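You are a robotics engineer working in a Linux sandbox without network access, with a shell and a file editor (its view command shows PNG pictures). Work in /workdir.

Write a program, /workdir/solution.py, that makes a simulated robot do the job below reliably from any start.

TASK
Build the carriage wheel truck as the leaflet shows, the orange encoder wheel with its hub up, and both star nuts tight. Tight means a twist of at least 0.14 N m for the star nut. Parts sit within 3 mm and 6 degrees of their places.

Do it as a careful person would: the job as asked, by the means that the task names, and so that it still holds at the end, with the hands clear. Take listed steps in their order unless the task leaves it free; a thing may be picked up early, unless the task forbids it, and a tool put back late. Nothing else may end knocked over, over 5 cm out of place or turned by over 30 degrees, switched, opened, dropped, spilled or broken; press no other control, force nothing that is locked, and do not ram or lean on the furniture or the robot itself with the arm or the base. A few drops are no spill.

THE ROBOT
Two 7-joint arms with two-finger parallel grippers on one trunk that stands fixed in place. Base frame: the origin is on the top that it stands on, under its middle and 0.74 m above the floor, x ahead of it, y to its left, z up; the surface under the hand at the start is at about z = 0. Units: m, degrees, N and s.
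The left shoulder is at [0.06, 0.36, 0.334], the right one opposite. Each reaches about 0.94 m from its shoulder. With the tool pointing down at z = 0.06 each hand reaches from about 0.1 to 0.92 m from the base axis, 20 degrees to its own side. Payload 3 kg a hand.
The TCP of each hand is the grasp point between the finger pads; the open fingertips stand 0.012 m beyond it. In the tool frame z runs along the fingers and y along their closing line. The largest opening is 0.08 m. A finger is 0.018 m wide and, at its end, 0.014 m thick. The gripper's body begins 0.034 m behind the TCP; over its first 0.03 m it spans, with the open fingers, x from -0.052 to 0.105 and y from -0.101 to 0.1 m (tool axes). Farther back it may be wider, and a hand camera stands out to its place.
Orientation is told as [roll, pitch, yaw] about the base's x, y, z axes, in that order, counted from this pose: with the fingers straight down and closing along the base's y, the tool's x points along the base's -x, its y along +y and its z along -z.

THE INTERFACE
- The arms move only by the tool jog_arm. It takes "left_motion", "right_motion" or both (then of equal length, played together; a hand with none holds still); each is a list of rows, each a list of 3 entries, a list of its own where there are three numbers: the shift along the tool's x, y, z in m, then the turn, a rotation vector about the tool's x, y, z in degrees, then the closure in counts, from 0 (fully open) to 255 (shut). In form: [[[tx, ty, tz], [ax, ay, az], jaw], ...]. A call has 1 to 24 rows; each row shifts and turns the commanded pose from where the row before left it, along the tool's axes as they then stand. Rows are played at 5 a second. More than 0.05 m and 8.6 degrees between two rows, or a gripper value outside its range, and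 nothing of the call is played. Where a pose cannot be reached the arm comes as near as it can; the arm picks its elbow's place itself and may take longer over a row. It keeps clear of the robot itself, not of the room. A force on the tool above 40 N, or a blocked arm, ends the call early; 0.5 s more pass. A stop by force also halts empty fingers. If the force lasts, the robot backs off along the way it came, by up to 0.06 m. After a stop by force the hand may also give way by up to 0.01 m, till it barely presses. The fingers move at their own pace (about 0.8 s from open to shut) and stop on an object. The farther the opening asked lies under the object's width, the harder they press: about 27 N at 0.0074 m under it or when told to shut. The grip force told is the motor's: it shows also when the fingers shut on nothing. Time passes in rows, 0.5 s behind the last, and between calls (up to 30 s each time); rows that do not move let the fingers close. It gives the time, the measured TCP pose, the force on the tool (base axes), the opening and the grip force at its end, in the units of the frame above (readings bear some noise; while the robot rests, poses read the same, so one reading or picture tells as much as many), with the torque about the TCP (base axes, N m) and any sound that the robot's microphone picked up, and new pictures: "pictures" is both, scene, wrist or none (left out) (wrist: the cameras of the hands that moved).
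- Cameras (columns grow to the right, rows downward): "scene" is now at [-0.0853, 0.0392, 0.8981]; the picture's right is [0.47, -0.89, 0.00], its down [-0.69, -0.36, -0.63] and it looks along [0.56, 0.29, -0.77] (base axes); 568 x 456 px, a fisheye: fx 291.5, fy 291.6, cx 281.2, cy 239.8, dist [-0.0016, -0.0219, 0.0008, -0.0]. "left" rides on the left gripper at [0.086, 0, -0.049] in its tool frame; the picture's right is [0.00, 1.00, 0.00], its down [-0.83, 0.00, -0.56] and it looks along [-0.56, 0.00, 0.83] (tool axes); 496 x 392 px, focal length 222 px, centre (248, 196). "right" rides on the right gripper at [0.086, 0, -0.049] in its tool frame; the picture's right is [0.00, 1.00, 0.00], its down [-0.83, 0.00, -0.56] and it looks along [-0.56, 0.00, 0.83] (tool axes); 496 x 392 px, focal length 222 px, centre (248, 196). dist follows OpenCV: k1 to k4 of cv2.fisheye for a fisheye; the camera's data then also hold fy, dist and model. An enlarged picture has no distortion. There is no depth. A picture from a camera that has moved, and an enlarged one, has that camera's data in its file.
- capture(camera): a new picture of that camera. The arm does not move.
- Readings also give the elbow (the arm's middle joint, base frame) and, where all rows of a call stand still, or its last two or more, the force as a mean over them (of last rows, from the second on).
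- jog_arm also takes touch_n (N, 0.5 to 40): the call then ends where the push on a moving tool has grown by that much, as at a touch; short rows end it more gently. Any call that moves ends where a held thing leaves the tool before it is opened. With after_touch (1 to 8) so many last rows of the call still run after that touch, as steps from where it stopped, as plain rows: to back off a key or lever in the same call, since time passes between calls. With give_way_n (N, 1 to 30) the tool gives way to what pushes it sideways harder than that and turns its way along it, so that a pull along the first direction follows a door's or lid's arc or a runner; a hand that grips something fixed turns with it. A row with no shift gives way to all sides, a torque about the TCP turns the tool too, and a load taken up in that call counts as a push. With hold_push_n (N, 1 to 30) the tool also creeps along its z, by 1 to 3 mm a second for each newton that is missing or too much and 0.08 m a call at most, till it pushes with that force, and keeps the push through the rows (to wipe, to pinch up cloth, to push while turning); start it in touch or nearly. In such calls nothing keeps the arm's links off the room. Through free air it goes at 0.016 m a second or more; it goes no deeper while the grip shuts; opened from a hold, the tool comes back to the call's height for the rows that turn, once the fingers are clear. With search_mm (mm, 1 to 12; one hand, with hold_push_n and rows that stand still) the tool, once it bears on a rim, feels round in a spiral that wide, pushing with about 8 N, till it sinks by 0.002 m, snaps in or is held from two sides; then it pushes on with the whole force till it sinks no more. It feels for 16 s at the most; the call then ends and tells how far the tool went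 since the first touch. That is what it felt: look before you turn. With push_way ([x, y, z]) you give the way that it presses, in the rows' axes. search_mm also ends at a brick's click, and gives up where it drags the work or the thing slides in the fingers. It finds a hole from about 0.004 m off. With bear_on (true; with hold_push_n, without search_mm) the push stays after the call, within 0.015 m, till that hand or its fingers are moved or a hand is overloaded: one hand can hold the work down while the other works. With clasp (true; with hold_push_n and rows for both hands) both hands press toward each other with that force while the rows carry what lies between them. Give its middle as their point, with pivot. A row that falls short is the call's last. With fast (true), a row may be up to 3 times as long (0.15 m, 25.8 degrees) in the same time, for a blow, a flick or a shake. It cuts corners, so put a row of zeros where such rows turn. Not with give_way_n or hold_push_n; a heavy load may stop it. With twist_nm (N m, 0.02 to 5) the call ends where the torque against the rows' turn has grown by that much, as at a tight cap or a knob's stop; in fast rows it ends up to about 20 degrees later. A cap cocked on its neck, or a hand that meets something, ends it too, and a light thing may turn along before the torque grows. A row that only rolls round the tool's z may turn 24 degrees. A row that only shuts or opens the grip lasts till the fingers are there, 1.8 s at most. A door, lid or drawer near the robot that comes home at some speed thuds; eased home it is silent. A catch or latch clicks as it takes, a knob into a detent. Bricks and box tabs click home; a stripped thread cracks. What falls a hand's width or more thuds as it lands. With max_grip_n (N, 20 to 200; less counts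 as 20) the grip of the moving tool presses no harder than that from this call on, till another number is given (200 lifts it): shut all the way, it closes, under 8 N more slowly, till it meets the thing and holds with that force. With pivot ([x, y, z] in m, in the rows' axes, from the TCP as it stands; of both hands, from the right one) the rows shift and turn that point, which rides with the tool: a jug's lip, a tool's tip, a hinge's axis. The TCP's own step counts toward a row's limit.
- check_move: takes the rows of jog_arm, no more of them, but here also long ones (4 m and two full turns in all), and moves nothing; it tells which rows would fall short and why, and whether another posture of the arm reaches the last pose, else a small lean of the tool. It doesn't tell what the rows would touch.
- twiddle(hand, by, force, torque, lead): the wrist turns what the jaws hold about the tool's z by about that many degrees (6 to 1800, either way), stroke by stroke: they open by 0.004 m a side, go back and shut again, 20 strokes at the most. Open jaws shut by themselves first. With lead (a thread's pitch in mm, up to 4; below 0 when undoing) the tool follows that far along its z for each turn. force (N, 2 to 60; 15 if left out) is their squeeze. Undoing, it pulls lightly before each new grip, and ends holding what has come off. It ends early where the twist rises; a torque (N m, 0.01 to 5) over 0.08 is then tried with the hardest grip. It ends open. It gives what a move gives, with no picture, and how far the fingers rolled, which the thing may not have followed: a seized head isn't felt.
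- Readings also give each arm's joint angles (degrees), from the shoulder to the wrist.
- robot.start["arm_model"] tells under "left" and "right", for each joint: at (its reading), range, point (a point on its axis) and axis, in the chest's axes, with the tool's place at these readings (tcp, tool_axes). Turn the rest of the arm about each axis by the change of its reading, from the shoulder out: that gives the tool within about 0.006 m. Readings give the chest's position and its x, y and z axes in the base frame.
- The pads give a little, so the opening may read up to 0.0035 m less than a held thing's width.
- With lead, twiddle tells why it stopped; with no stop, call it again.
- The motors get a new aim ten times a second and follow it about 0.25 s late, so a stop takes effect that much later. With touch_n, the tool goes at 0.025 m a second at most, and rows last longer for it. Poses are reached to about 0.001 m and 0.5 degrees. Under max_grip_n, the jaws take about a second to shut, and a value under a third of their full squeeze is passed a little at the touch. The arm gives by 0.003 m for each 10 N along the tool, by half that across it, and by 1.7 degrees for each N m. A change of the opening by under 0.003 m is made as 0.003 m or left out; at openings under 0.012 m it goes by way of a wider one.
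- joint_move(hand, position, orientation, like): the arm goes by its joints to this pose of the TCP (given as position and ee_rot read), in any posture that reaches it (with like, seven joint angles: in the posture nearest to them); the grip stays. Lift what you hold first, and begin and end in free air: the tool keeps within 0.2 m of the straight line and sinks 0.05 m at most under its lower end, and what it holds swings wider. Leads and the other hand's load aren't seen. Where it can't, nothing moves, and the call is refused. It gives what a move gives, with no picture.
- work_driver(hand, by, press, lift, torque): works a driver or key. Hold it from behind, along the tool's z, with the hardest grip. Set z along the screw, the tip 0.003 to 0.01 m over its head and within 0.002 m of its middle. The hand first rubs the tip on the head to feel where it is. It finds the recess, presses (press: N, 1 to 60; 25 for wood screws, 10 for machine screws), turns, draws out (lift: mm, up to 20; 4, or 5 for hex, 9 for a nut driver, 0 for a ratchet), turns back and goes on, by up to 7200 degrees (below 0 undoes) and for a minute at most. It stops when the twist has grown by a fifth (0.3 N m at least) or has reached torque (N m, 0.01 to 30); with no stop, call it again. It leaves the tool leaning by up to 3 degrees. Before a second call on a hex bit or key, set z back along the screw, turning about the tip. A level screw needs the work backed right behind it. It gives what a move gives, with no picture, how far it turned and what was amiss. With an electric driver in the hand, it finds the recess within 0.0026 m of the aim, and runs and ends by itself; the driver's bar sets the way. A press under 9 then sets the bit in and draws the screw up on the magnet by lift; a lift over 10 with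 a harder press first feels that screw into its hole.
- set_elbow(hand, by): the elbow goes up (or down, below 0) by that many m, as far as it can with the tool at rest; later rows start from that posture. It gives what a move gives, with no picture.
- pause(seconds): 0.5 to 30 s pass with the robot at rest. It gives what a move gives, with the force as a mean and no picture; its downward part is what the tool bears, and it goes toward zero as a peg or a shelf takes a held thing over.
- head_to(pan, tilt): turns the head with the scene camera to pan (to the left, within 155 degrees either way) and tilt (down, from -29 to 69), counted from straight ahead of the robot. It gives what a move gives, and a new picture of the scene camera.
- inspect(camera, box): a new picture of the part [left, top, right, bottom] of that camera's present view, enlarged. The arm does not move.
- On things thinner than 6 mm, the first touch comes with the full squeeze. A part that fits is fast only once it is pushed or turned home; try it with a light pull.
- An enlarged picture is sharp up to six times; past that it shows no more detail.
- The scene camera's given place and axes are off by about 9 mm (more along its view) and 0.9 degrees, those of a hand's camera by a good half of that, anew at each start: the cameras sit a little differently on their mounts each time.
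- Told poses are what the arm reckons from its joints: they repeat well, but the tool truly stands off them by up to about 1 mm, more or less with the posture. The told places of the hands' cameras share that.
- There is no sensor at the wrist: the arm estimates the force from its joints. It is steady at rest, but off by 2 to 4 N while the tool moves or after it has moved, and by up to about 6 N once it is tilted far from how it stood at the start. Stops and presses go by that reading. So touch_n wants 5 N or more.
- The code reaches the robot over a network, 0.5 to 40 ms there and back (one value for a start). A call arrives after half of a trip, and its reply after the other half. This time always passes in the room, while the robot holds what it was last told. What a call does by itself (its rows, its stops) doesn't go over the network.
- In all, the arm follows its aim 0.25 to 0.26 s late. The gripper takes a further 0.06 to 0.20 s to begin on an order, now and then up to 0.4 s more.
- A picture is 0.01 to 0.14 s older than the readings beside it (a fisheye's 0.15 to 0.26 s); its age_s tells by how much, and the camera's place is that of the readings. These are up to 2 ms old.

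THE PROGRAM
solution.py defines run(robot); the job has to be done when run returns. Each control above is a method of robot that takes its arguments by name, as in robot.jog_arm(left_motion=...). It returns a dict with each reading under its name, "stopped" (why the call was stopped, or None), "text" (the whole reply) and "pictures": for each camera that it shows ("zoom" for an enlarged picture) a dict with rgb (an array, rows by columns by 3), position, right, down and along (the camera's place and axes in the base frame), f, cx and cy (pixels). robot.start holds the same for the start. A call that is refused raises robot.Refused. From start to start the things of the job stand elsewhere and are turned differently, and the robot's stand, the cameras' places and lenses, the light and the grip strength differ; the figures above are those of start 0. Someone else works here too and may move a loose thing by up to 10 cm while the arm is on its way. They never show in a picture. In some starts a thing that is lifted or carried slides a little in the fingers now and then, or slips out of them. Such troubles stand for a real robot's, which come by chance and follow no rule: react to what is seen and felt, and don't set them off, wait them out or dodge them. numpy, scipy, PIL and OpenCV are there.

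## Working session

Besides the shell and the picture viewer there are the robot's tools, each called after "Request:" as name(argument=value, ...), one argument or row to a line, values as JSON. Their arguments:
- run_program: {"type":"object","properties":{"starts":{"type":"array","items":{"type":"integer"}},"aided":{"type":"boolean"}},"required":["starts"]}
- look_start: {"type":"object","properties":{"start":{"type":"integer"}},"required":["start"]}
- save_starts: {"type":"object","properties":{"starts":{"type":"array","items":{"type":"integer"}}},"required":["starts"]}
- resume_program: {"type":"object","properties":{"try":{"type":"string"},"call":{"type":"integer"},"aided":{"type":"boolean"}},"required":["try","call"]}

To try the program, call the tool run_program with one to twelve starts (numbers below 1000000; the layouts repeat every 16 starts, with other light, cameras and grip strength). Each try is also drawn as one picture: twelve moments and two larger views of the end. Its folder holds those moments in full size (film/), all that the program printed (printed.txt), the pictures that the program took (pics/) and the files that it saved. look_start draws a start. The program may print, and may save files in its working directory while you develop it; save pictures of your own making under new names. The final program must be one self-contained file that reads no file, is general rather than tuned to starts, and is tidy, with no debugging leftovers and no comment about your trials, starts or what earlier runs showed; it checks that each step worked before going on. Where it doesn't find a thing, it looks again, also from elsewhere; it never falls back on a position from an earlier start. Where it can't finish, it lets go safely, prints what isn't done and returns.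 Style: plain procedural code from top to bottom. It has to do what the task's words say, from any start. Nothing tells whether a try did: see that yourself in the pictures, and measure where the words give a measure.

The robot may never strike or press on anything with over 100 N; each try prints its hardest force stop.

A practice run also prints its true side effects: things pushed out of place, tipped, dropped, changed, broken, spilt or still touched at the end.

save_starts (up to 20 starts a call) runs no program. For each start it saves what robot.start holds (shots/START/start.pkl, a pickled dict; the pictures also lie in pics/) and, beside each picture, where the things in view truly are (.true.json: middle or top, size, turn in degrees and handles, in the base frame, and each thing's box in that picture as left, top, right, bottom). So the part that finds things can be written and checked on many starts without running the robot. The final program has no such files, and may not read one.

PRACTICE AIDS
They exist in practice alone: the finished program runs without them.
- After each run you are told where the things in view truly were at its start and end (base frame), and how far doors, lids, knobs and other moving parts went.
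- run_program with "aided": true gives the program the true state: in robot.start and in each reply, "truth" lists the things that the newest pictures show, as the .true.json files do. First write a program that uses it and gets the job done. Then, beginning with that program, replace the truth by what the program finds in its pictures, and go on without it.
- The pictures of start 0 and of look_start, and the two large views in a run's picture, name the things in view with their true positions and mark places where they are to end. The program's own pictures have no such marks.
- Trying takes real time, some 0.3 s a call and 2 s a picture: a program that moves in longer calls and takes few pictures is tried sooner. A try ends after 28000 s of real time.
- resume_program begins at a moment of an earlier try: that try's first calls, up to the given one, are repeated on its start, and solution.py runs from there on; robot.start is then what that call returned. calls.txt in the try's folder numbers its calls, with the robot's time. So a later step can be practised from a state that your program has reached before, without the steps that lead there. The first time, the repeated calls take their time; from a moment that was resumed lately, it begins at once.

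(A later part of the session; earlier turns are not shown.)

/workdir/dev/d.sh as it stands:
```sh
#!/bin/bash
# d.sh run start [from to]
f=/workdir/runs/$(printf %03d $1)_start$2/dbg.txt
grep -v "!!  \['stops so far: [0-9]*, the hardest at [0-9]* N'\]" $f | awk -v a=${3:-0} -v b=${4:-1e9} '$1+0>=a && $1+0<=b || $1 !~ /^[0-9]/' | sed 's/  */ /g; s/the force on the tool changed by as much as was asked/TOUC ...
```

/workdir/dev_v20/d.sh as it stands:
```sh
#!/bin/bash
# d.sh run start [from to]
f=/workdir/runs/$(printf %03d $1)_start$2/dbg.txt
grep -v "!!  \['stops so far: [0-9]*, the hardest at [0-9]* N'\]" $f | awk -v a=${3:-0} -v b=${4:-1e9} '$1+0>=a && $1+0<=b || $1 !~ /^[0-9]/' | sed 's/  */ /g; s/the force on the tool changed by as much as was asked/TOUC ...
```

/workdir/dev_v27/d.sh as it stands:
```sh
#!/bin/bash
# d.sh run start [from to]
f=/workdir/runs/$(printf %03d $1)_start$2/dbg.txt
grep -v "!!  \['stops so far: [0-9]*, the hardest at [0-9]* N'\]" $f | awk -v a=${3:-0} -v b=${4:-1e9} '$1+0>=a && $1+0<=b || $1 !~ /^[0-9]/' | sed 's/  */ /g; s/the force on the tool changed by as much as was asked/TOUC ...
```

```bash
cd /workdir/dev; cp prod.py ../solution.py; W=175 ./d.sh 31 51 170 240 | grep -v "look_about" | head -50; echo; W=175 ./d.sh 31 51 350 372 | head -20
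```

```text
 179.8 #196 aim [-0.27 0.57 -0.48]
 181.0 #197 !! ['row 3 (left hand): TOUCH'] [('[228.2 86.2 86.4 y-89.9 l-22.9]', 0.0161, [0.9, 0.6, 2.4])]
 181.9 #198 !! ['row 2 (left hand): TOUCH'] [('[228.3 86.0 85.7 y-89.9 l-22.9]', 0.0161, [2.2, 0.5, 0.4])]
 181.9 #198 lowered [228.3 86.0 85.7 y-89.9 l-22.9] to 80.5
 183.0 #200 held True [-8.32 0.31 17.56] lean -26.9 skew -0.12 w 0.0161 v32 sh 0.45 0.50
 189.2 #203 held True [-8.27 0.41 17.53] lean -26.9 skew -0.24 w 0.0161 v33 sh 0.49
 191.1 #206 held True [-8.26 0.38 17.53] lean -26.9 skew -0.37 w 0.0161 v34 sh 0.49
 191.1 #207 stays True [0.97 0.09 0.09] v35 sh 0.81
 204.9 #223 aim [-0.35 -0.25 0.12]
 206.0 #224 lowered [224.3 90.4 81.8 y-89.5 l-26.9] to 81.8
 207.0 #226 held True [-8.3 0.39 17.56] lean -26.9 skew -0.49 w 0.0161 v36 sh 0.53
 209.3 #227 lowered [224.7 90.4 47.3 y-89.4 l-26.9] to 47.0
 209.3 #227 let_go left
 213.8 #232 goto left [126.6 93.0 135.0 y-139.7 l15.0] of 41 checks 7 elbows [[-15, 38, 59], [-11, -52, 57]]
 214.8 #234 plate left [175.24 135.86 0.72] 130.25 v37 sh 0.94 0.94
 214.8 #235 seat spacer None v38 sh 0.04
 216.1 #237 goto left [139.4 103.7 135.0 y-139.8 l0.0] of 41 checks 8 elbows [[-18, 37, 56], [-11, -52, 57]]
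 217.1 #239 plate left [175.46 135.89 0.56] 130.26 v39 sh 0.90 0.90
 217.1 #240 seat spacer None v40 sh 0.03
 217.1 #240 >>> Trouble: the spacer is not on its stud.
 217.1 #240 recover
 218.7 #241 fill ('spacer', -1)
 218.7 #241 find_lost ('spacer', -1)
 220.5 #243 goto left [118.0 85.3 135.0 y-139.7 l30.0] of 41 checks 9 elbows [[-18, 36, 55], [-11, -52, 57]]
 221.5 #245 plate left [175.08 135.87 0.55] 130.28 v41 sh 0.92 0.92
 221.5 #246 seat spacer None v42 sh 0.04
 221.5 #246 look_down left
 224.4 #248 goto left [227.2 74.8 220.0 y-89.6 l15.0] of 81 checks 10 elbows [[-11, 30, 61], [-11, -52, 57]]
 225.4 #251 stock 44 nut(232,-88)3.1 nut(329,123)2.4 nut(-1,-79)1.5 spa(420,8)3.6 spa(496,-14)3.6 spa(224,101)2.8
 225.4 #251 pick ('spacer', -1)
 225.4 #251 study ('spacer', '')
 229.0 #253 goto left [420.0 7.8 220.0 y-74.4 l15.0] of 84 checks 11 elbows [[7, 19, 62], [-11, -52, 57]]
 230.0 #255 studied spacer [423.85 5.3 -0.15] up [ 0. -0. 1.] False v45 0.74 0.77 0.76 0.68 0.49
 230.0 #255 study ('spacer', '')
 231.9 #257 goto left [496.0 -14.2 300.0 y-70.6 l15.0] of 82 checks 12 elbows [[10, 16, 59], [-11, -52, 57]]
 232.9 #259 studied spacer [499.78 -17.16 -0.16] up [ 0. -0. 1.] False v46 0.76 0.88 0.81 0.76 0.56
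 232.9 #259 study ('spacer', '')
 236.0 #261 goto left [320.7 309.8 220.0 y-40.9 l15.0] of 70 checks 13 elbows [[-8, 23, 60], [-11, -52, 57]]
 237.0 #263 studied spacer [327.36 311.98 -0.12] up [ 0. -0. 1.] False v47 0.79 0.79 0.82 0.79 0.46
 237.0 #263 study ('spacer', '')
 239.4 #265 goto left [224.0 101.1 220.0 y-57.6 l15.0] of 80 checks 14 elbows [[-14, 28, 58], [-11, -52, 57]]

 353.7 #392 held True [ 0.29 0.03 13.88] lean -0.8 skew 0.00 w 0.0513 v76 sh 0.98
 355.4 #395 put_on right ('wheel', -1)
 355.4 #395 thread_on right ('wheel', -1)
 357.0 #397 !! ['heard: thud', 'row 6 (right hand): the held thing left the tool; the commanded pose is now the measured one'] [('[263.6 17.5 119.4 y90.2 l-0.4]', 0.0, [-0.5, 
 358.0 #398 >>> Trouble: the wheel has slipped out of the fingers.
 358.0 #398 recover
 360.3 #400 fill ('wheel', -1)
 360.3 #400 find_lost ('wheel', -1)
 360.3 #400 look_down right
 361.5 #402 goto right [263.6 17.5 220.0 y91.7 l15.0] of 84 checks 30 elbows [[6, 30, 66], [10, -31, 66]]
 362.5 #405 stock 78 whe(234,59)1.2 nut(328,122)2.6 nut(237,-87)2.0 spa(497,-18)3.7 spa(328,306)3.6
 362.5 #405 pick ('wheel', -1)
 362.5 #405 look_about
 362.5 #405 study ('wheel', '')
```

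```bash
cd /workdir/dev; W=175 ./d.sh 31 54 470 500 | grep -v "look_about" | head -26; echo; W=175 ./d.sh 31 54 555 582 | grep -E "held|lowered|seat|!!|aim|stays" | head -16; echo; W=175 ./d.sh 31 58 455 490 | head -20; echo;  W=175 ./d.sh 31 58 708 742 | head -24
```

```text
 478.4 #519 aim [-0.16 0.3 -0.05]
 479.8 #520 !! ['row 3 (left hand): TOUCH'] [('[299.3 -143.3 88.0 y-95.0 l-9.2]', 0.0163, [-1.1, 0.5, 0.6])]
 480.5 #521 lowered [299.4 -143.4 87.9 y-95.0 l-9.3] to 86.8
 481.6 #523 held True [-6.3 0.17 18.4 ] lean -9.2 skew 0.01 w 0.0163 v95 sh 0.56
 482.6 #524 !! ['row 2 (left hand): TOUCH'] [('[299.5 -143.4 87.7 y-95.0 l-9.2]', 0.0163, [-1.1, -0.1, -0.2])]
 482.6 #524 lowered [299.5 -143.4 87.7 y-95.0 l-9.2] to 58.0
 482.6 #524 let_go left
 487.6 #529 goto left [353.5 -69.6 135.0 y0.1 l0.0] of 60 checks 32 elbows [[17, 25, 62], [0, -36, 65]]
 488.6 #531 plate left [299.02 -72.18 0.62] 90.06 v96 sh 0.69 0.69
 488.6 #532 seat spacer None v97 sh 0.03
 494.3 #534 goto left [244.4 -74.4 135.0 y-179.9 l0.0] of 60 checks 33 elbows [[16, 27, 63], [0, -36, 65]]
 495.3 #536 plate left [300.61 -71.97 0.77] 90.06 v98 sh 0.56 0.56
 495.3 #537 seat spacer None v99 sh 0.03
 495.3 #537 >>> Trouble: the spacer is not on its stud.
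 495.3 #537 recover
 496.6 #538 fill ('spacer', -1)
 496.6 #538 find_lost ('spacer', -1)
 497.6 #540 goto left [232.1 -74.2 135.0 y-179.9 l15.0] of 60 checks 34 elbows [[14, 26, 64], [0, -36, 65]]
 498.7 #542 plate left [300.53 -72.32 1.03] 90.01 v100 sh 0.72 0.72
 498.7 #543 seat spacer None v101 sh 0.02
 498.7 #543 look_down left

 561.7 #606 aim [-0.28 0.13 -0.21]
 563.2 #607 !! ['row 3 (left hand): TOUCH'] [('[301.4 -144.2 88.9 y-94.7 l-9.3]', 0.0163, [0.0, 0.5, 0.1])]
 563.2 #607 lowered [301.4 -144.2 88.9 y-94.7 l-9.3] to 88.2
 564.2 #609 held True [-5.52 0.17 19.49] lean -9.4 skew 0.01 w 0.0163 v114 sh 0.62
 565.3 #610 !! ['row 3 (left hand): TOUCH'] [('[301.3 -144.3 88.2 y-94.7 l-9.3]', 0.0163, [1.1, 0.2, -0.9])]
 565.3 #610 lowered [301.3 -144.3 88.2 y-94.7 l-9.3] to 59.3
 571.0 #618 seat spacer None v116 sh 0.04
 577.7 #623 seat spacer None v118 sh 0.02
 581.0 #629 seat spacer None v120 sh 0.02

 462.5 #516 part True nut [420.82 87.09 69.22] 42.6 v104 sh 0.74
 475.3 #523 part True nut [420.16 85.29 68.92] 16.8 v105 sh 0.80
 488.1 #530 part False nut [419.58 88.23 68.04] 0.0 v106 sh 0.21
 488.1 #530 >>> Trouble: the nut is not to be seen.
 488.1 #530 recover

 711.0 #668 held True [-0.03 -0.02 16.55] lean 0.5 skew 61.13 w 0.0302 v128 sh 0.80
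 712.8 #671 put_on left ('nut', 1)
 712.8 #671 thread_on left ('nut', 1)
 713.9 #673 !! ['heard: thud', 'row 3 (left hand): the held thing left the tool; the commanded pose is now the measured one'] [('[307.3 249.2 119.7 y-22.9 l0.4]', 0.0, [0.5, 1
 715.0 #674 >>> Trouble: the nut has slipped out of the fingers.
 715.0 #674 recover
 717.3 #676 fill ('nut', 1)
 717.3 #676 find_lost ('nut', 1)
 717.3 #676 look_down left
 719.0 #678 goto left [307.3 249.1 220.0 y-54.2 l15.0] of 71 checks 63 elbows [[-12, 20, 55], [-10, -62, 45]]
 720.0 #681 stock 130 nut(350,267)2.4
 720.0 #681 pick ('nut', 1)
 720.0 #681 look_about
 720.0 #681 study ('nut', '')
 722.7 #683 goto left [350.3 267.1 220.0 y-17.7 l15.0] of 80 checks 64 elbows [[-4, 16, 57], [-10, -62, 45]]
 723.7 #685 studied nut [350.3 267.29 0.01] up [0. 0. 1.] False v131 0.71 0.77 0.64 0.71 0.56
 731.1 #688 goto left [319.7 43.9 135.0 y-97.3 l0.0] of 46 checks 65 elbows [[-3, 20, 60], [-10, -62, 45]]
 732.1 #690 plate left [333.2 97.52 0.23] 172.68 v132 sh 0.62 0.62
 734.2 #692 goto left [350.3 267.3 17.0 y-62.7 l0.0] of 71 checks 66 elbows [[0, 21, 62], [-10, -62, 45]]
 735.2 #694 stock 133 nut(351,271)2.7
 735.2 #695 part True nut [350.07 268.38 -0.45] 46.8 v134 sh 0.64
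 738.7 #699 part False nut [350.07 268.38 -0.45] 46.8 v135 sh 0.44
 738.7 #699 >>> Trouble: the nut is no longer there.
 738.7 #699 recover
```

```bash
cd /workdir/dev; grep -n "pick ('bar'" ../runs/031_start56/dbg.txt | head -3; W=150 ./d.sh 31 56 395 1100 | grep -E "held|lowered|seat|!!|stays|plate|goto|>>>|part" | awk 'NR<=34' 
```

```text
206: 428.2 #484   pick ('bar', 0)
430:1001.7 #1182   pick ('bar', 0)
 395.5 #443 part False encoder [424. 30. 0.] 0.0 v83 sh 0.03
 398.8 #446 goto right [424.0 -10.0 25.0 y13.9 l0.0] of 62 checks 79 elbows [[10, 28, 65], [22, -30, 62]]
 399.8 #449 part True encoder [423.34 -9.92 0.01] -0.0 v85 sh 1.00
 402.7 #453 part True encoder [423.07 -10.3 0.21] -0.0 v86 sh 1.00
 407.0 #457 held True [ 0.3 -0.03 25.94] lean -0.0 skew 0.00 w 0.0152 v87 sh 0.97
 411.5 #462 goto right [300.1 100.7 55.3 y92.5 l-0.0] of 21 checks 81 elbows [[10, 28, 65], [24, -27, 59]]
 412.6 #464 held True [ 0.37 -0.04 26. ] lean -0.2 skew 0.00 w 0.0152 v88 sh 0.97
 414.4 #467 held True [ 0.37 -0.03 25.97] lean -0.2 skew -0.00 w 0.0152 v89 sh 0.90
 414.4 #468 stays True [-0. 0.03 0.26] v90 sh 0.68
 419.3 #473 lowered [300.0 100.9 80.0 y92.6 l-0.1] to 80.0
 420.3 #475 held True [ 0.34 -0.03 25.99] lean -0.2 skew -0.00 w 0.0152 v91 sh 0.87
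 422.3 #476 lowered [300.0 100.5 55.3 y92.6 l-0.1] to 55.3
 427.2 #481 goto right [247.5 99.5 135.0 y180.0 l0.0] of 60 checks 83 elbows [[10, 28, 65], [28, -30, 57]]
 428.2 #483 plate right [300.24 100.43 0.09] 89.94 v92 sh 0.47 0.47
 428.2 #484 seat encoder 0.83 v93 sh 0.82
 432.8 #487 goto right [83.0 166.0 14.0 y85.0 l0.0] of 3 checks 84 elbows [[10, 28, 65], [18, -20, 59]]
 433.8 #490 part True bar [ 89.48 150.92 0.06] 85.0 v95 sh 0.51
 437.3 #494 part True bar [ 88.95 146.54 0.24] 84.9 v96 sh 0.49
 455.6 #514 held True [-0.53 -0.04 13.58] lean -0.2 skew 0.22 w 0.0257 v97 sh 0.49
 459.2 #519 goto right [300.2 99.8 68.7 y89.7 l-0.2] of 1 checks 86 elbows [[10, 28, 65], [23, -27, 60]]
 460.2 #521 held True [-0.37 -0.06 13.82] lean -0.4 skew 0.21 w 0.0257 v98 sh 0.45
 462.0 #524 held True [-0.26 -0.05 13.79] lean -0.5 skew 0.19 w 0.0257 v99 sh 0.41
 462.0 #525 stays True [0. 0.31 0.1 ] v100 sh 0.58
 466.9 #530 !! ['row 3 (right hand): TOUCH'] [('[300.7 100.4 89.4 y89.6 l-0.6]', 0.0257, [-0.3, -1.6, -0.2])]
 467.9 #531 !! ['row 2 (right hand): TOUCH'] [('[300.7 100.5 89.4 y89.6 l-0.6]', 0.0257, [0.0, -1.4, -1.3])]
 467.9 #531 lowered [300.7 100.5 89.4 y89.6 l-0.6] to 83.3
 469.0 #533 held True [-0.07 -0.05 13.69] lean -1.0 skew 0.09 w 0.0257 v101 sh 0.43
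 471.4 #536 held True [ 0.05 -0.04 13.62] lean -1.0 skew 0.10 w 0.0257 v102 sh 0.47
 473.2 #539 held True [ 0.18 -0.03 13.56] lean -1.1 skew 0.06 w 0.0257 v103 sh 0.48
 473.2 #540 stays True [-0. 0.31 0.24] v104 sh 0.58
 497.2 #567 !! ['row 3 (right hand): TOUCH'] [('[300.7 102.3 89.6 y90.1 l-0.7]', 0.0257, [0.7, -0.3, -1.3])]
 498.2 #568 !! ['row 2 (right hand): TOUCH'] [('[300.6 102.3 89.5 y90.1 l-0.8]', 0.0257, [-0.7, -1.3, -0.8])]
 498.2 #568 lowered [300.6 102.3 89.5 y90.1 l-0.8] to 82.7
 499.3 #570 held True [ 0.28 -0.04 13.41] lean -1.2 skew 0.06 w 0.0257 v105 sh 0.44
```

```bash
cd /workdir/dev; ls; wc -l p*.py; cat mkd.sh; cat p1_head.py p2_geom.py
```

```text
a1.py
a2.py
a3.py
a4.py
base.py
d.sh
e1.py
e2.py
e3.py
e30.py
e31.py
e32.py
e4.py
e5.py
e6.py
e7.py
e8.py
e9.py
ed.py
eng.py
ev1.py
f1.py
f2.py
f3.py
f4.py
g1.py
g2.py
g3.py
gw.py
layouts.json
lm.py
mk.sh
mkd.sh
mont.py
mounts.pkl
mounts2.pkl
ortho0.py
ov.py
p1_head.py
p2_geom.py
p3_fit.py
p3m_models.py
p4_find.py
p5_arm.py
p6_plan.py
p7_look.py
p8_job.py
pf.py
prod.py
sh1.py
t1.py
t2.py
t3.py
t4.py
t5.py
t6.py
t7.py
t8.py
t_lean.py
t_plan.py
t_rim.py
t_v.py
x_arm.py
x_drop.py
x_drop2.py
x_e1.py
x_exp.py
x_log.py
x_par.py
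x_res.py
x_run.py
    11 p1_head.py
    58 p2_geom.py
   146 p3_fit.py
   103 p3m_models.py
   120 p4_find.py
   236 p5_arm.py
   174 p6_plan.py
   258 p7_look.py
   571 p8_job.py
    32 pf.py
  1677 prod.py
  3386 total
#!/bin/bash
cd /workdir/dev; cat p1_head.py p2_geom.py p3_fit.py p3m_models.py p4_find.py p5_arm.py p6_plan.py p7_look.py p8_job.py > prod.py; cat prod.py x_log.py "$@" > ../solution.py; python3 -m pyflakes prod.py 2>/dev/null; python3 -c "import ast;ast.parse(open('/workdir/solution.py').read())"; wc -l prod.py
"""Builds the carriage wheel truck.

The head camera finds the parts. The hand cameras, calibrated on their own finger
pads, measure each part on the table and again in the grip, and measure the plate
just before a part goes onto a stud. Lengths are in m, angles in degrees.
"""
import cv2
import numpy as np
from scipy.ndimage import gaussian_filter1d
from scipy.spatial.transform import Rotation

# ---------------------------------------------------------------- geometry

UP = np.array([0.0, 0.0, 1.0])
TOOL_DOWN = np.diag([-1.0, 1.0, -1.0])


def turn(vector):
    """Rotation matrix of a rotation vector in degrees."""
    return cv2.Rodrigues(np.radians(np.asarray(vector, float)))[0]


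def turn_vector(matrix):
    return Rotation.from_matrix(matrix).as_rotvec(degrees=True)


def tool_axes(yaw, lean=0.0):
    """Tool pointing down; a lean raises its camera side."""
    return turn([0, 0, yaw]) @ turn([0, lean, 0]) @ TOOL_DOWN


def bearing(v):
    return np.degrees(np.arctan2(v[1], v[0]))


def wrap(angle, period=360.0):
    return (angle + period / 2) % period - period / 2


def at(xy, z):
    return np.array([xy[0], xy[1], z])


def apart(a, b):
    """Distance as seen from above."""
    return np.hypot(a[0] - b[0], a[1] - b[1])


def box_corners(half_x, half_y, z0, z1):
    return np.array([[a * half_x, b * half_y, z] for a in (-1, 1) for b in (-1, 1) for z in (z0, z1)])


def project(view, points):
    """Pixels of points in a view: a picture with its camera's place and axes."""
    d = (np.asarray(points, float) - view["place"]) @ view["axes"]
    if "dist" in view:
        r = np.maximum(np.hypot(d[..., 0], d[..., 1]), 1e-9)
        angle = np.arctan2(r, d[..., 2])
        scale = angle * (1 + sum(k * angle ** (2 * i + 2) for i, k in enumerate(view["dist"]))) / r
    else:
        scale = 1 / np.maximum(d[..., 2], 1e-3)
    return np.stack([view["cx"] + view["f"] * d[..., 0] * scale, view["cy"] + view["f"] * d[..., 1] * scale], -1)


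def inside(view, pixels, margin):
    height, width = view["rgb"].shape[:2]
    return ((pixels > margin) & (pixels < np.array([width, height]) - margin)).all(-1)
```

```bash
cd /workdir/dev; cat p3_fit.py p3m_models.py
```

```text
# ---------------------------------------------------------------- fitting edge models to pictures
# A model is a list of edges. An edge has sample points, its direction there, the way in which
# its colour channel falls off, and the channel's name ("any" is a step in lightness either way).

def channel(rgb, name):
    """A colour channel, measured against the brightness round about."""
    r, g, b = np.moveaxis(rgb.astype(np.float32), -1, 0)
    light = (r + g + b) / 3
    value = {"green": (g - r) / 2, "warm": (r - b) / 2, "dark": -light}.get(name, light)
    return value / (cv2.GaussianBlur(light, (0, 0), 20) + 12)


def line_edge(a, b, outward, colour, count):
    a, b = np.array(a, float), np.array(b, float)
    points = a + np.linspace(0, 1, count)[:, None] * (b - a)
    return points, np.tile(b - a, (count, 1)), np.tile(np.array(outward, float), (count, 1)), colour


def arc_edge(radius, z, colour, start=0.0, span=360.0, count=40, centre=(0.0, 0.0)):
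    angle = np.radians(start + span * (np.arange(count) + 0.5) / count)
    out = np.stack([np.cos(angle), np.sin(angle), 0 * angle], 1)
    return at(centre, z) + radius * out, np.cross(UP, out), out, colour


def rim_edge(eye, radius, z, chamfer, colour, span=150.0, count=36):
    """The outline of a chamfered cylinder: the far side of its top, or at z = 0 the near side of its foot."""
    way = 1 if z > 0 else -1
    points, tangents, out, _ = arc_edge(radius, z, colour, bearing(-way * eye) - span / 2, span, count)
    facing = ((eye - points) * (out + way * UP)).sum(1) > 0
    return points - chamfer * np.where((facing == (way > 0))[:, None], way * UP, out), tangents, out, colour


def strongest_step(image, pixels, normals, reach, either_way):
    """Offset and size of the steepest fall of an image along each normal."""
    s = np.arange(-reach - 3, reach + 3.01, 0.5)
    along = normals[:, ::-1] * [-1, 1]
    profile = 0
    for k in range(-2, 3):
        grid = ((pixels + k * along - 0.5)[:, None] + s[:, None] * normals[:, None]).astype(np.float32)
        profile = profile + cv2.remap(image, grid[..., 0], grid[..., 1], cv2.INTER_LINEAR,
                                      borderMode=cv2.BORDER_REPLICATE) / 5
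    fall = -gaussian_filter1d(profile, 1.6, axis=1, order=1)
    fall = np.abs(fall) if either_way else fall
    i = fall[:, 6:-6].argmax(1) + 6
    a, b, c = (fall[np.arange(len(i)), i + k] for k in (-1, 0, 1))
    offset = s[i] + 0.5 * np.clip(0.5 * (a - c) / np.minimum(a - 2 * b + c, -1e-9), -1, 1)
    return offset, 2 * b * ((b >= a) & (b >= c))


def drawn_edges(view, model, place, axes):
    """Each edge of a placed model in a view: its visible points, their pixels and normals, its channel."""
    for points, tangents, outward, colour in model((view["place"] - place) @ axes):
        world = points @ axes.T + place
        pixels = project(view, world)
        tangent = project(view, world + 1e-3 * tangents @ axes.T) - pixels
        normals = tangent[:, ::-1] * [1, -1] / np.linalg.norm(tangent, axis=1, keepdims=True).clip(1e-12)
        normals *= np.sign(((project(view, world + 1e-5 * outward @ axes.T) - pixels) * normals).sum(1))[:, None]
        seen = inside(view, pixels, 5) & ~hidden_by_fingers(view, world)
        if seen.any():
            if colour not in view:
                view[colour] = channel(view["rgb"], colour)
            yield points[seen], pixels[seen], normals[seen], colour


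def match_edges(view, model, place, axes, reach):
    """Pairs a placed model's points with edge pixels. Also tells how many points were sought."""
    found, sought = [(np.zeros((0, 3)), np.zeros((0, 2)), np.zeros((0, 2)))], 0
    for points, pixels, normals, colour in drawn_edges(view, model, place, axes):
        offset, size = strongest_step(view[colour], pixels, normals, reach, colour == "any")
        hits = pixels + offset[:, None] * normals
        good = (size > 0.02) & inside(view, hits, 4)
        found.append((points[good], hits[good], normals[good]))
        sought += len(points)
    return [np.vstack(column) for column in zip(*found)], sought


def edge_share(view, model, place, axes):
    """The share of a placed model's points that lie on an edge."""
    (points, hits, normals), sought = match_edges(view, model, place, axes, 3)
    misfit = ((project(view, points @ axes.T + place) - hits) * normals).sum(1)
    return (np.abs(misfit) < 1.5).sum() / max(20, sought)


def hidden_by_fingers(view, points):
    """Which points lie behind the fingers of the hand that carries the camera."""
    hidden = np.zeros(len(points), bool)
    if "tool" in view:
        place, axes, opening = view["tool"]
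        eye = (view["place"] - place) @ axes
        rays = (points - place) @ axes - eye
        for x in (0.0095, 0.003, -0.003, -0.0095):
            t = (x - eye[0]) / np.minimum(rays[:, 0], -1e-6)
            y, z = np.abs(eye[1] + t * rays[:, 1]) - opening / 2, eye[2] + t * rays[:, 2]
            splay = np.maximum(0, -0.006 - z)
            hidden |= (t < 1) & (z < 0.0125) & (y > -0.0006 + 0.6 * splay) & (y < 0.016 + splay)
    return hidden


def fit_pose(sights, place, axes, spread, reaches, centre=(0, 0, 0)):
    """Fits a rigid pose to edges in (view, model) pairs.

    spread: how far the start may be off, as a shift (m) and a turn about centre (degrees).
    reaches: the search widths in pixels, round by round.
    Returns the place, the axes and the share of the model's points that lie on an edge.
    """
    spread = np.array(spread, float)
    pivot = place + axes @ centre

    def pose(x):
        rotation = turn(x[3:] * spread[3:])
        return pivot + rotation @ (place - pivot) + x[:3] * spread[:3], rotation @ axes

    def misfit(x):
        p, a = pose(x)
        return np.concatenate([((project(view, points @ a.T + p) - hits) * normals).sum(1)
                               for (view, _), ((points, hits, normals), _) in zip(sights, pairs)])

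    x = np.zeros(6)
    for reach in reaches:
        pairs = [match_edges(view, model, *pose(x), reach) for view, model in sights]
        for scale in np.maximum(0.6, reach * np.array([0.4, 0.2, 0.1, 0.1])):
            r = misfit(x)
            slopes = np.stack([(misfit(x + 1e-3 * e) - r) / 1e-3 for e in np.eye(6)], 1)
            weight = 0.25 / (scale ** 2 + r ** 2)
            x = x - np.linalg.solve(slopes.T @ (slopes * weight[:, None]) + np.eye(6), slopes.T @ (weight * r) + x)
    share = (np.abs(misfit(x)) < 1.5).sum() / max(20, sum(sought for _, sought in pairs))
    return (*pose(x), share)


def slide_onto_edges(view, model, poses, reach):
    """Shifts each of some trial poses across a view. Returns the one with the most of the model on edges."""
    shifts = np.stack(np.meshgrid(*[np.arange(-reach, reach + 1, 2)] * 2), -1).reshape(-1, 2)
    height, width = view["rgb"].shape[:2]
    slopes, best = {}, (-np.inf, *poses[0])
    for place, axes in poses:
        score = np.zeros(len(shifts))
        for _, pixels, normals, colour in drawn_edges(view, model, place, axes):
            if colour not in slopes:
                slopes[colour] = np.dstack(np.gradient(cv2.GaussianBlur(view[colour], (0, 0), 1.5))[::-1])
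            u, v = np.moveaxis((pixels + shifts[:, None]).astype(int), -1, 0)
            fall = -(slopes[colour][v.clip(0, height - 1), u.clip(0, width - 1)] * normals).sum(-1)
            score += np.tanh((np.abs(fall) if colour == "any" else fall) / 0.05).sum(1)
        if score.max() > best[0]:
            depth = (place - view["place"]) @ view["axes"][:, 2]
            best = score.max(), place + view["axes"][:, :2] @ shifts[score.argmax()] * depth / view["f"], axes
    return best[1:]


# ---------------------------------------------------------------- the things' shapes
# Each model gives the edges that an eye sees. A thing's origin is the middle of its underside.

def pad_model(opening):
    """The black finger pads, in the tool frame."""
    edges = []
    for side in (-1, 1):
        y = side * (opening / 2 + np.array([0.0015, 0.0065, 0.00812, 0.00945]))
        edges += [line_edge((0.0092, y[3], -0.004), (0.0092, y[3], 0.008), (0, side, 0), "dark", 12),
                  line_edge((0.00694, y[0], 0.01123), (0.00694, y[1], 0.01123), UP, "dark", 8),
                  line_edge((-0.00766, y[0], -0.006), (-0.00766, y[1], -0.006), -UP, "dark", 8),
                  line_edge((-0.007, y[2], -0.006), (0.005, y[2], -0.006), (0, side, 0), "dark", 12)]
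    return lambda eye: edges


def plate_model(ends=True, sides=True, rough=False):
    """The plate's top edges. A side face that is in view mirrors the table, so its edge is only a rough one."""
    def model(eye):
        edges = []
        for out, half, run, count in [((1, 0, 0), 0.11985, 0.036, 24)] * ends + [((0, 1, 0), 0.03985, 0.116, 48)] * sides:
            for normal in (np.array(out), -np.array(out)):
                if rough or eye @ normal < half:
                    middle, along = normal * half + 0.0125 * UP, np.cross(UP, normal) * run
                    edges.append(line_edge(middle - along, middle + along, normal, "green", count))
        return edges
    return model


def spacer_model(eye):
    """The outline and, from high up, the top's near rims, since the side may only mirror what it stands on."""
    near, slope = bearing(eye), (eye[2] - 0.01) / np.hypot(*eye[:2])
    edges = [rim_edge(eye, 0.009, z, 0.00058, "warm") for z in ((0.01, 0.0) if slope < 3 else (0.01,))]
    if slope > 1.3:
        points, tangents, outward, _ = arc_edge(0.00525, 0.01, "warm", near - 75, 150, 24)
        edges += [(points, tangents, -outward, "warm"), arc_edge(0.009, 0.00942, "warm", near - 50, 100, 18)]
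    return edges


def rolling_spacer_model(eye):
    """A spacer that stands on its rim with its axis along x, from above."""
    ends = [line_edge((x, -0.007, 0.013), (x, 0.007, 0.013), (x, 0, 0), "warm", 14) for x in (-0.005, 0.005)]
    return ends + [line_edge((-0.004, y, 0.009), (0.004, y, 0.009), (0, y, 0), "warm", 10) for y in (-0.009, 0.009)]


def wheel_model(eye):
    return [arc_edge(0.0097, 0.018, "dark"), arc_edge(0.007, 0.018, "light", count=30),
            rim_edge(eye, 0.026, 0.018, 0.0009, "any", 170), rim_edge(eye, 0.026, 0.0, 0.0009, "any", 130, 26)]


def encoder_model(eye):
    """The black tyre, the hole, and the orange outline: from high up the disc's, else the hub's and the foot's."""
    near = bearing(eye)
    edges = [arc_edge(0.01846, 0.0072, "warm", near - 70, 140, 36), arc_edge(0.0195, 0.0047, "dark", near - 70, 140, 30),
             arc_edge(0.0035, 0.0243, "dark", count=24)]
    if eye[2] - 0.025 > 1.3 * np.hypot(*eye[:2]):
        return edges + [rim_edge(eye, 0.01846, 0.0111, 0.0005, "warm", 150, 30)]
    return edges + [rim_edge(eye, 0.01846, 0.0, 0.0005, "warm", 100, 24), rim_edge(eye, 0.008, 0.025, 0.0005, "warm", 120, 20)]


def bar_model(eye):
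    edges = [arc_edge(radius, 0.01, "any", count=20, centre=(x, 0))
             for x, radius in ((-0.08, 0.0047), (0, 0.0037), (0.08, 0.0047))]
    return edges + [line_edge((-0.094, y, 0.01), (0.094, y, 0.01), (0, y, 0), "any", 30) for y in (-0.013, 0.013)]


def nut_model(eye):
    """The hole, and the outline of the seven-pointed star: its top on the far side, its foot on the near side."""
    edges = [arc_edge(0.0043, 0.016, "dark", count=30)]
    for tip in np.arange(7) * 360 / 7:
        for valley in (tip - 180 / 7, tip + 180 / 7):
            a, b = turn([0, 0, tip])[:, 0], turn([0, 0, valley])[:, 0]
            off = abs(wrap(bearing(a + b) - bearing(eye)))
            if off > 105 or off < 55:
                outer, inner, z = (0.01587, 0.01348, 0.0155) if off > 105 else (0.01556, 0.01276, 0.004)
                a, b = outer * a + z * UP, inner * b + z * UP
                edges.append(line_edge(0.85 * a + 0.15 * b, 0.15 * a + 0.85 * b, at(a + b, 0), "dark", 6))
    return edges


# half: half the length and width. width: where it is gripped. shelf: the fingertips stay above this.
KINDS = {
    "spacer": dict(half=(0.009, 0.009), height=0.010, width=0.018, shelf=0.0, model=spacer_model),
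    "wheel": dict(half=(0.026, 0.026), height=0.018, width=0.052, shelf=0.0, model=wheel_model),
    "encoder": dict(half=(0.0196, 0.0196), height=0.025, width=0.016, shelf=0.011, model=encoder_model),
    "bar": dict(half=(0.098, 0.013), height=0.010, width=0.026, shelf=0.0, model=bar_model),
    "nut": dict(half=(0.016, 0.016), height=0.016, width=0.032, shelf=0.003, model=nut_model),
}
PLATE_TOP, STUD_TOP, PIN_TOP, STUD_OFFSET, PITCH = 0.014, 0.076, 0.060, 0.08, 0.00125


def kind_corners(kind, place, axes):
    return box_corners(*KINDS[kind]["half"], 0, KINDS[kind]["height"]) @ axes.T + place


def new_part(kind, place, yaw, score):
    """studied: it is known how it lies. perched: it lies on top of something, or leans on it."""
    return dict(kind=kind, place=place, yaw=yaw, tilt=np.eye(3), score=score, studied=False, perched=False)


def part_axes(part):
    return part["tilt"] @ turn([0, 0, part["yaw"]])
```

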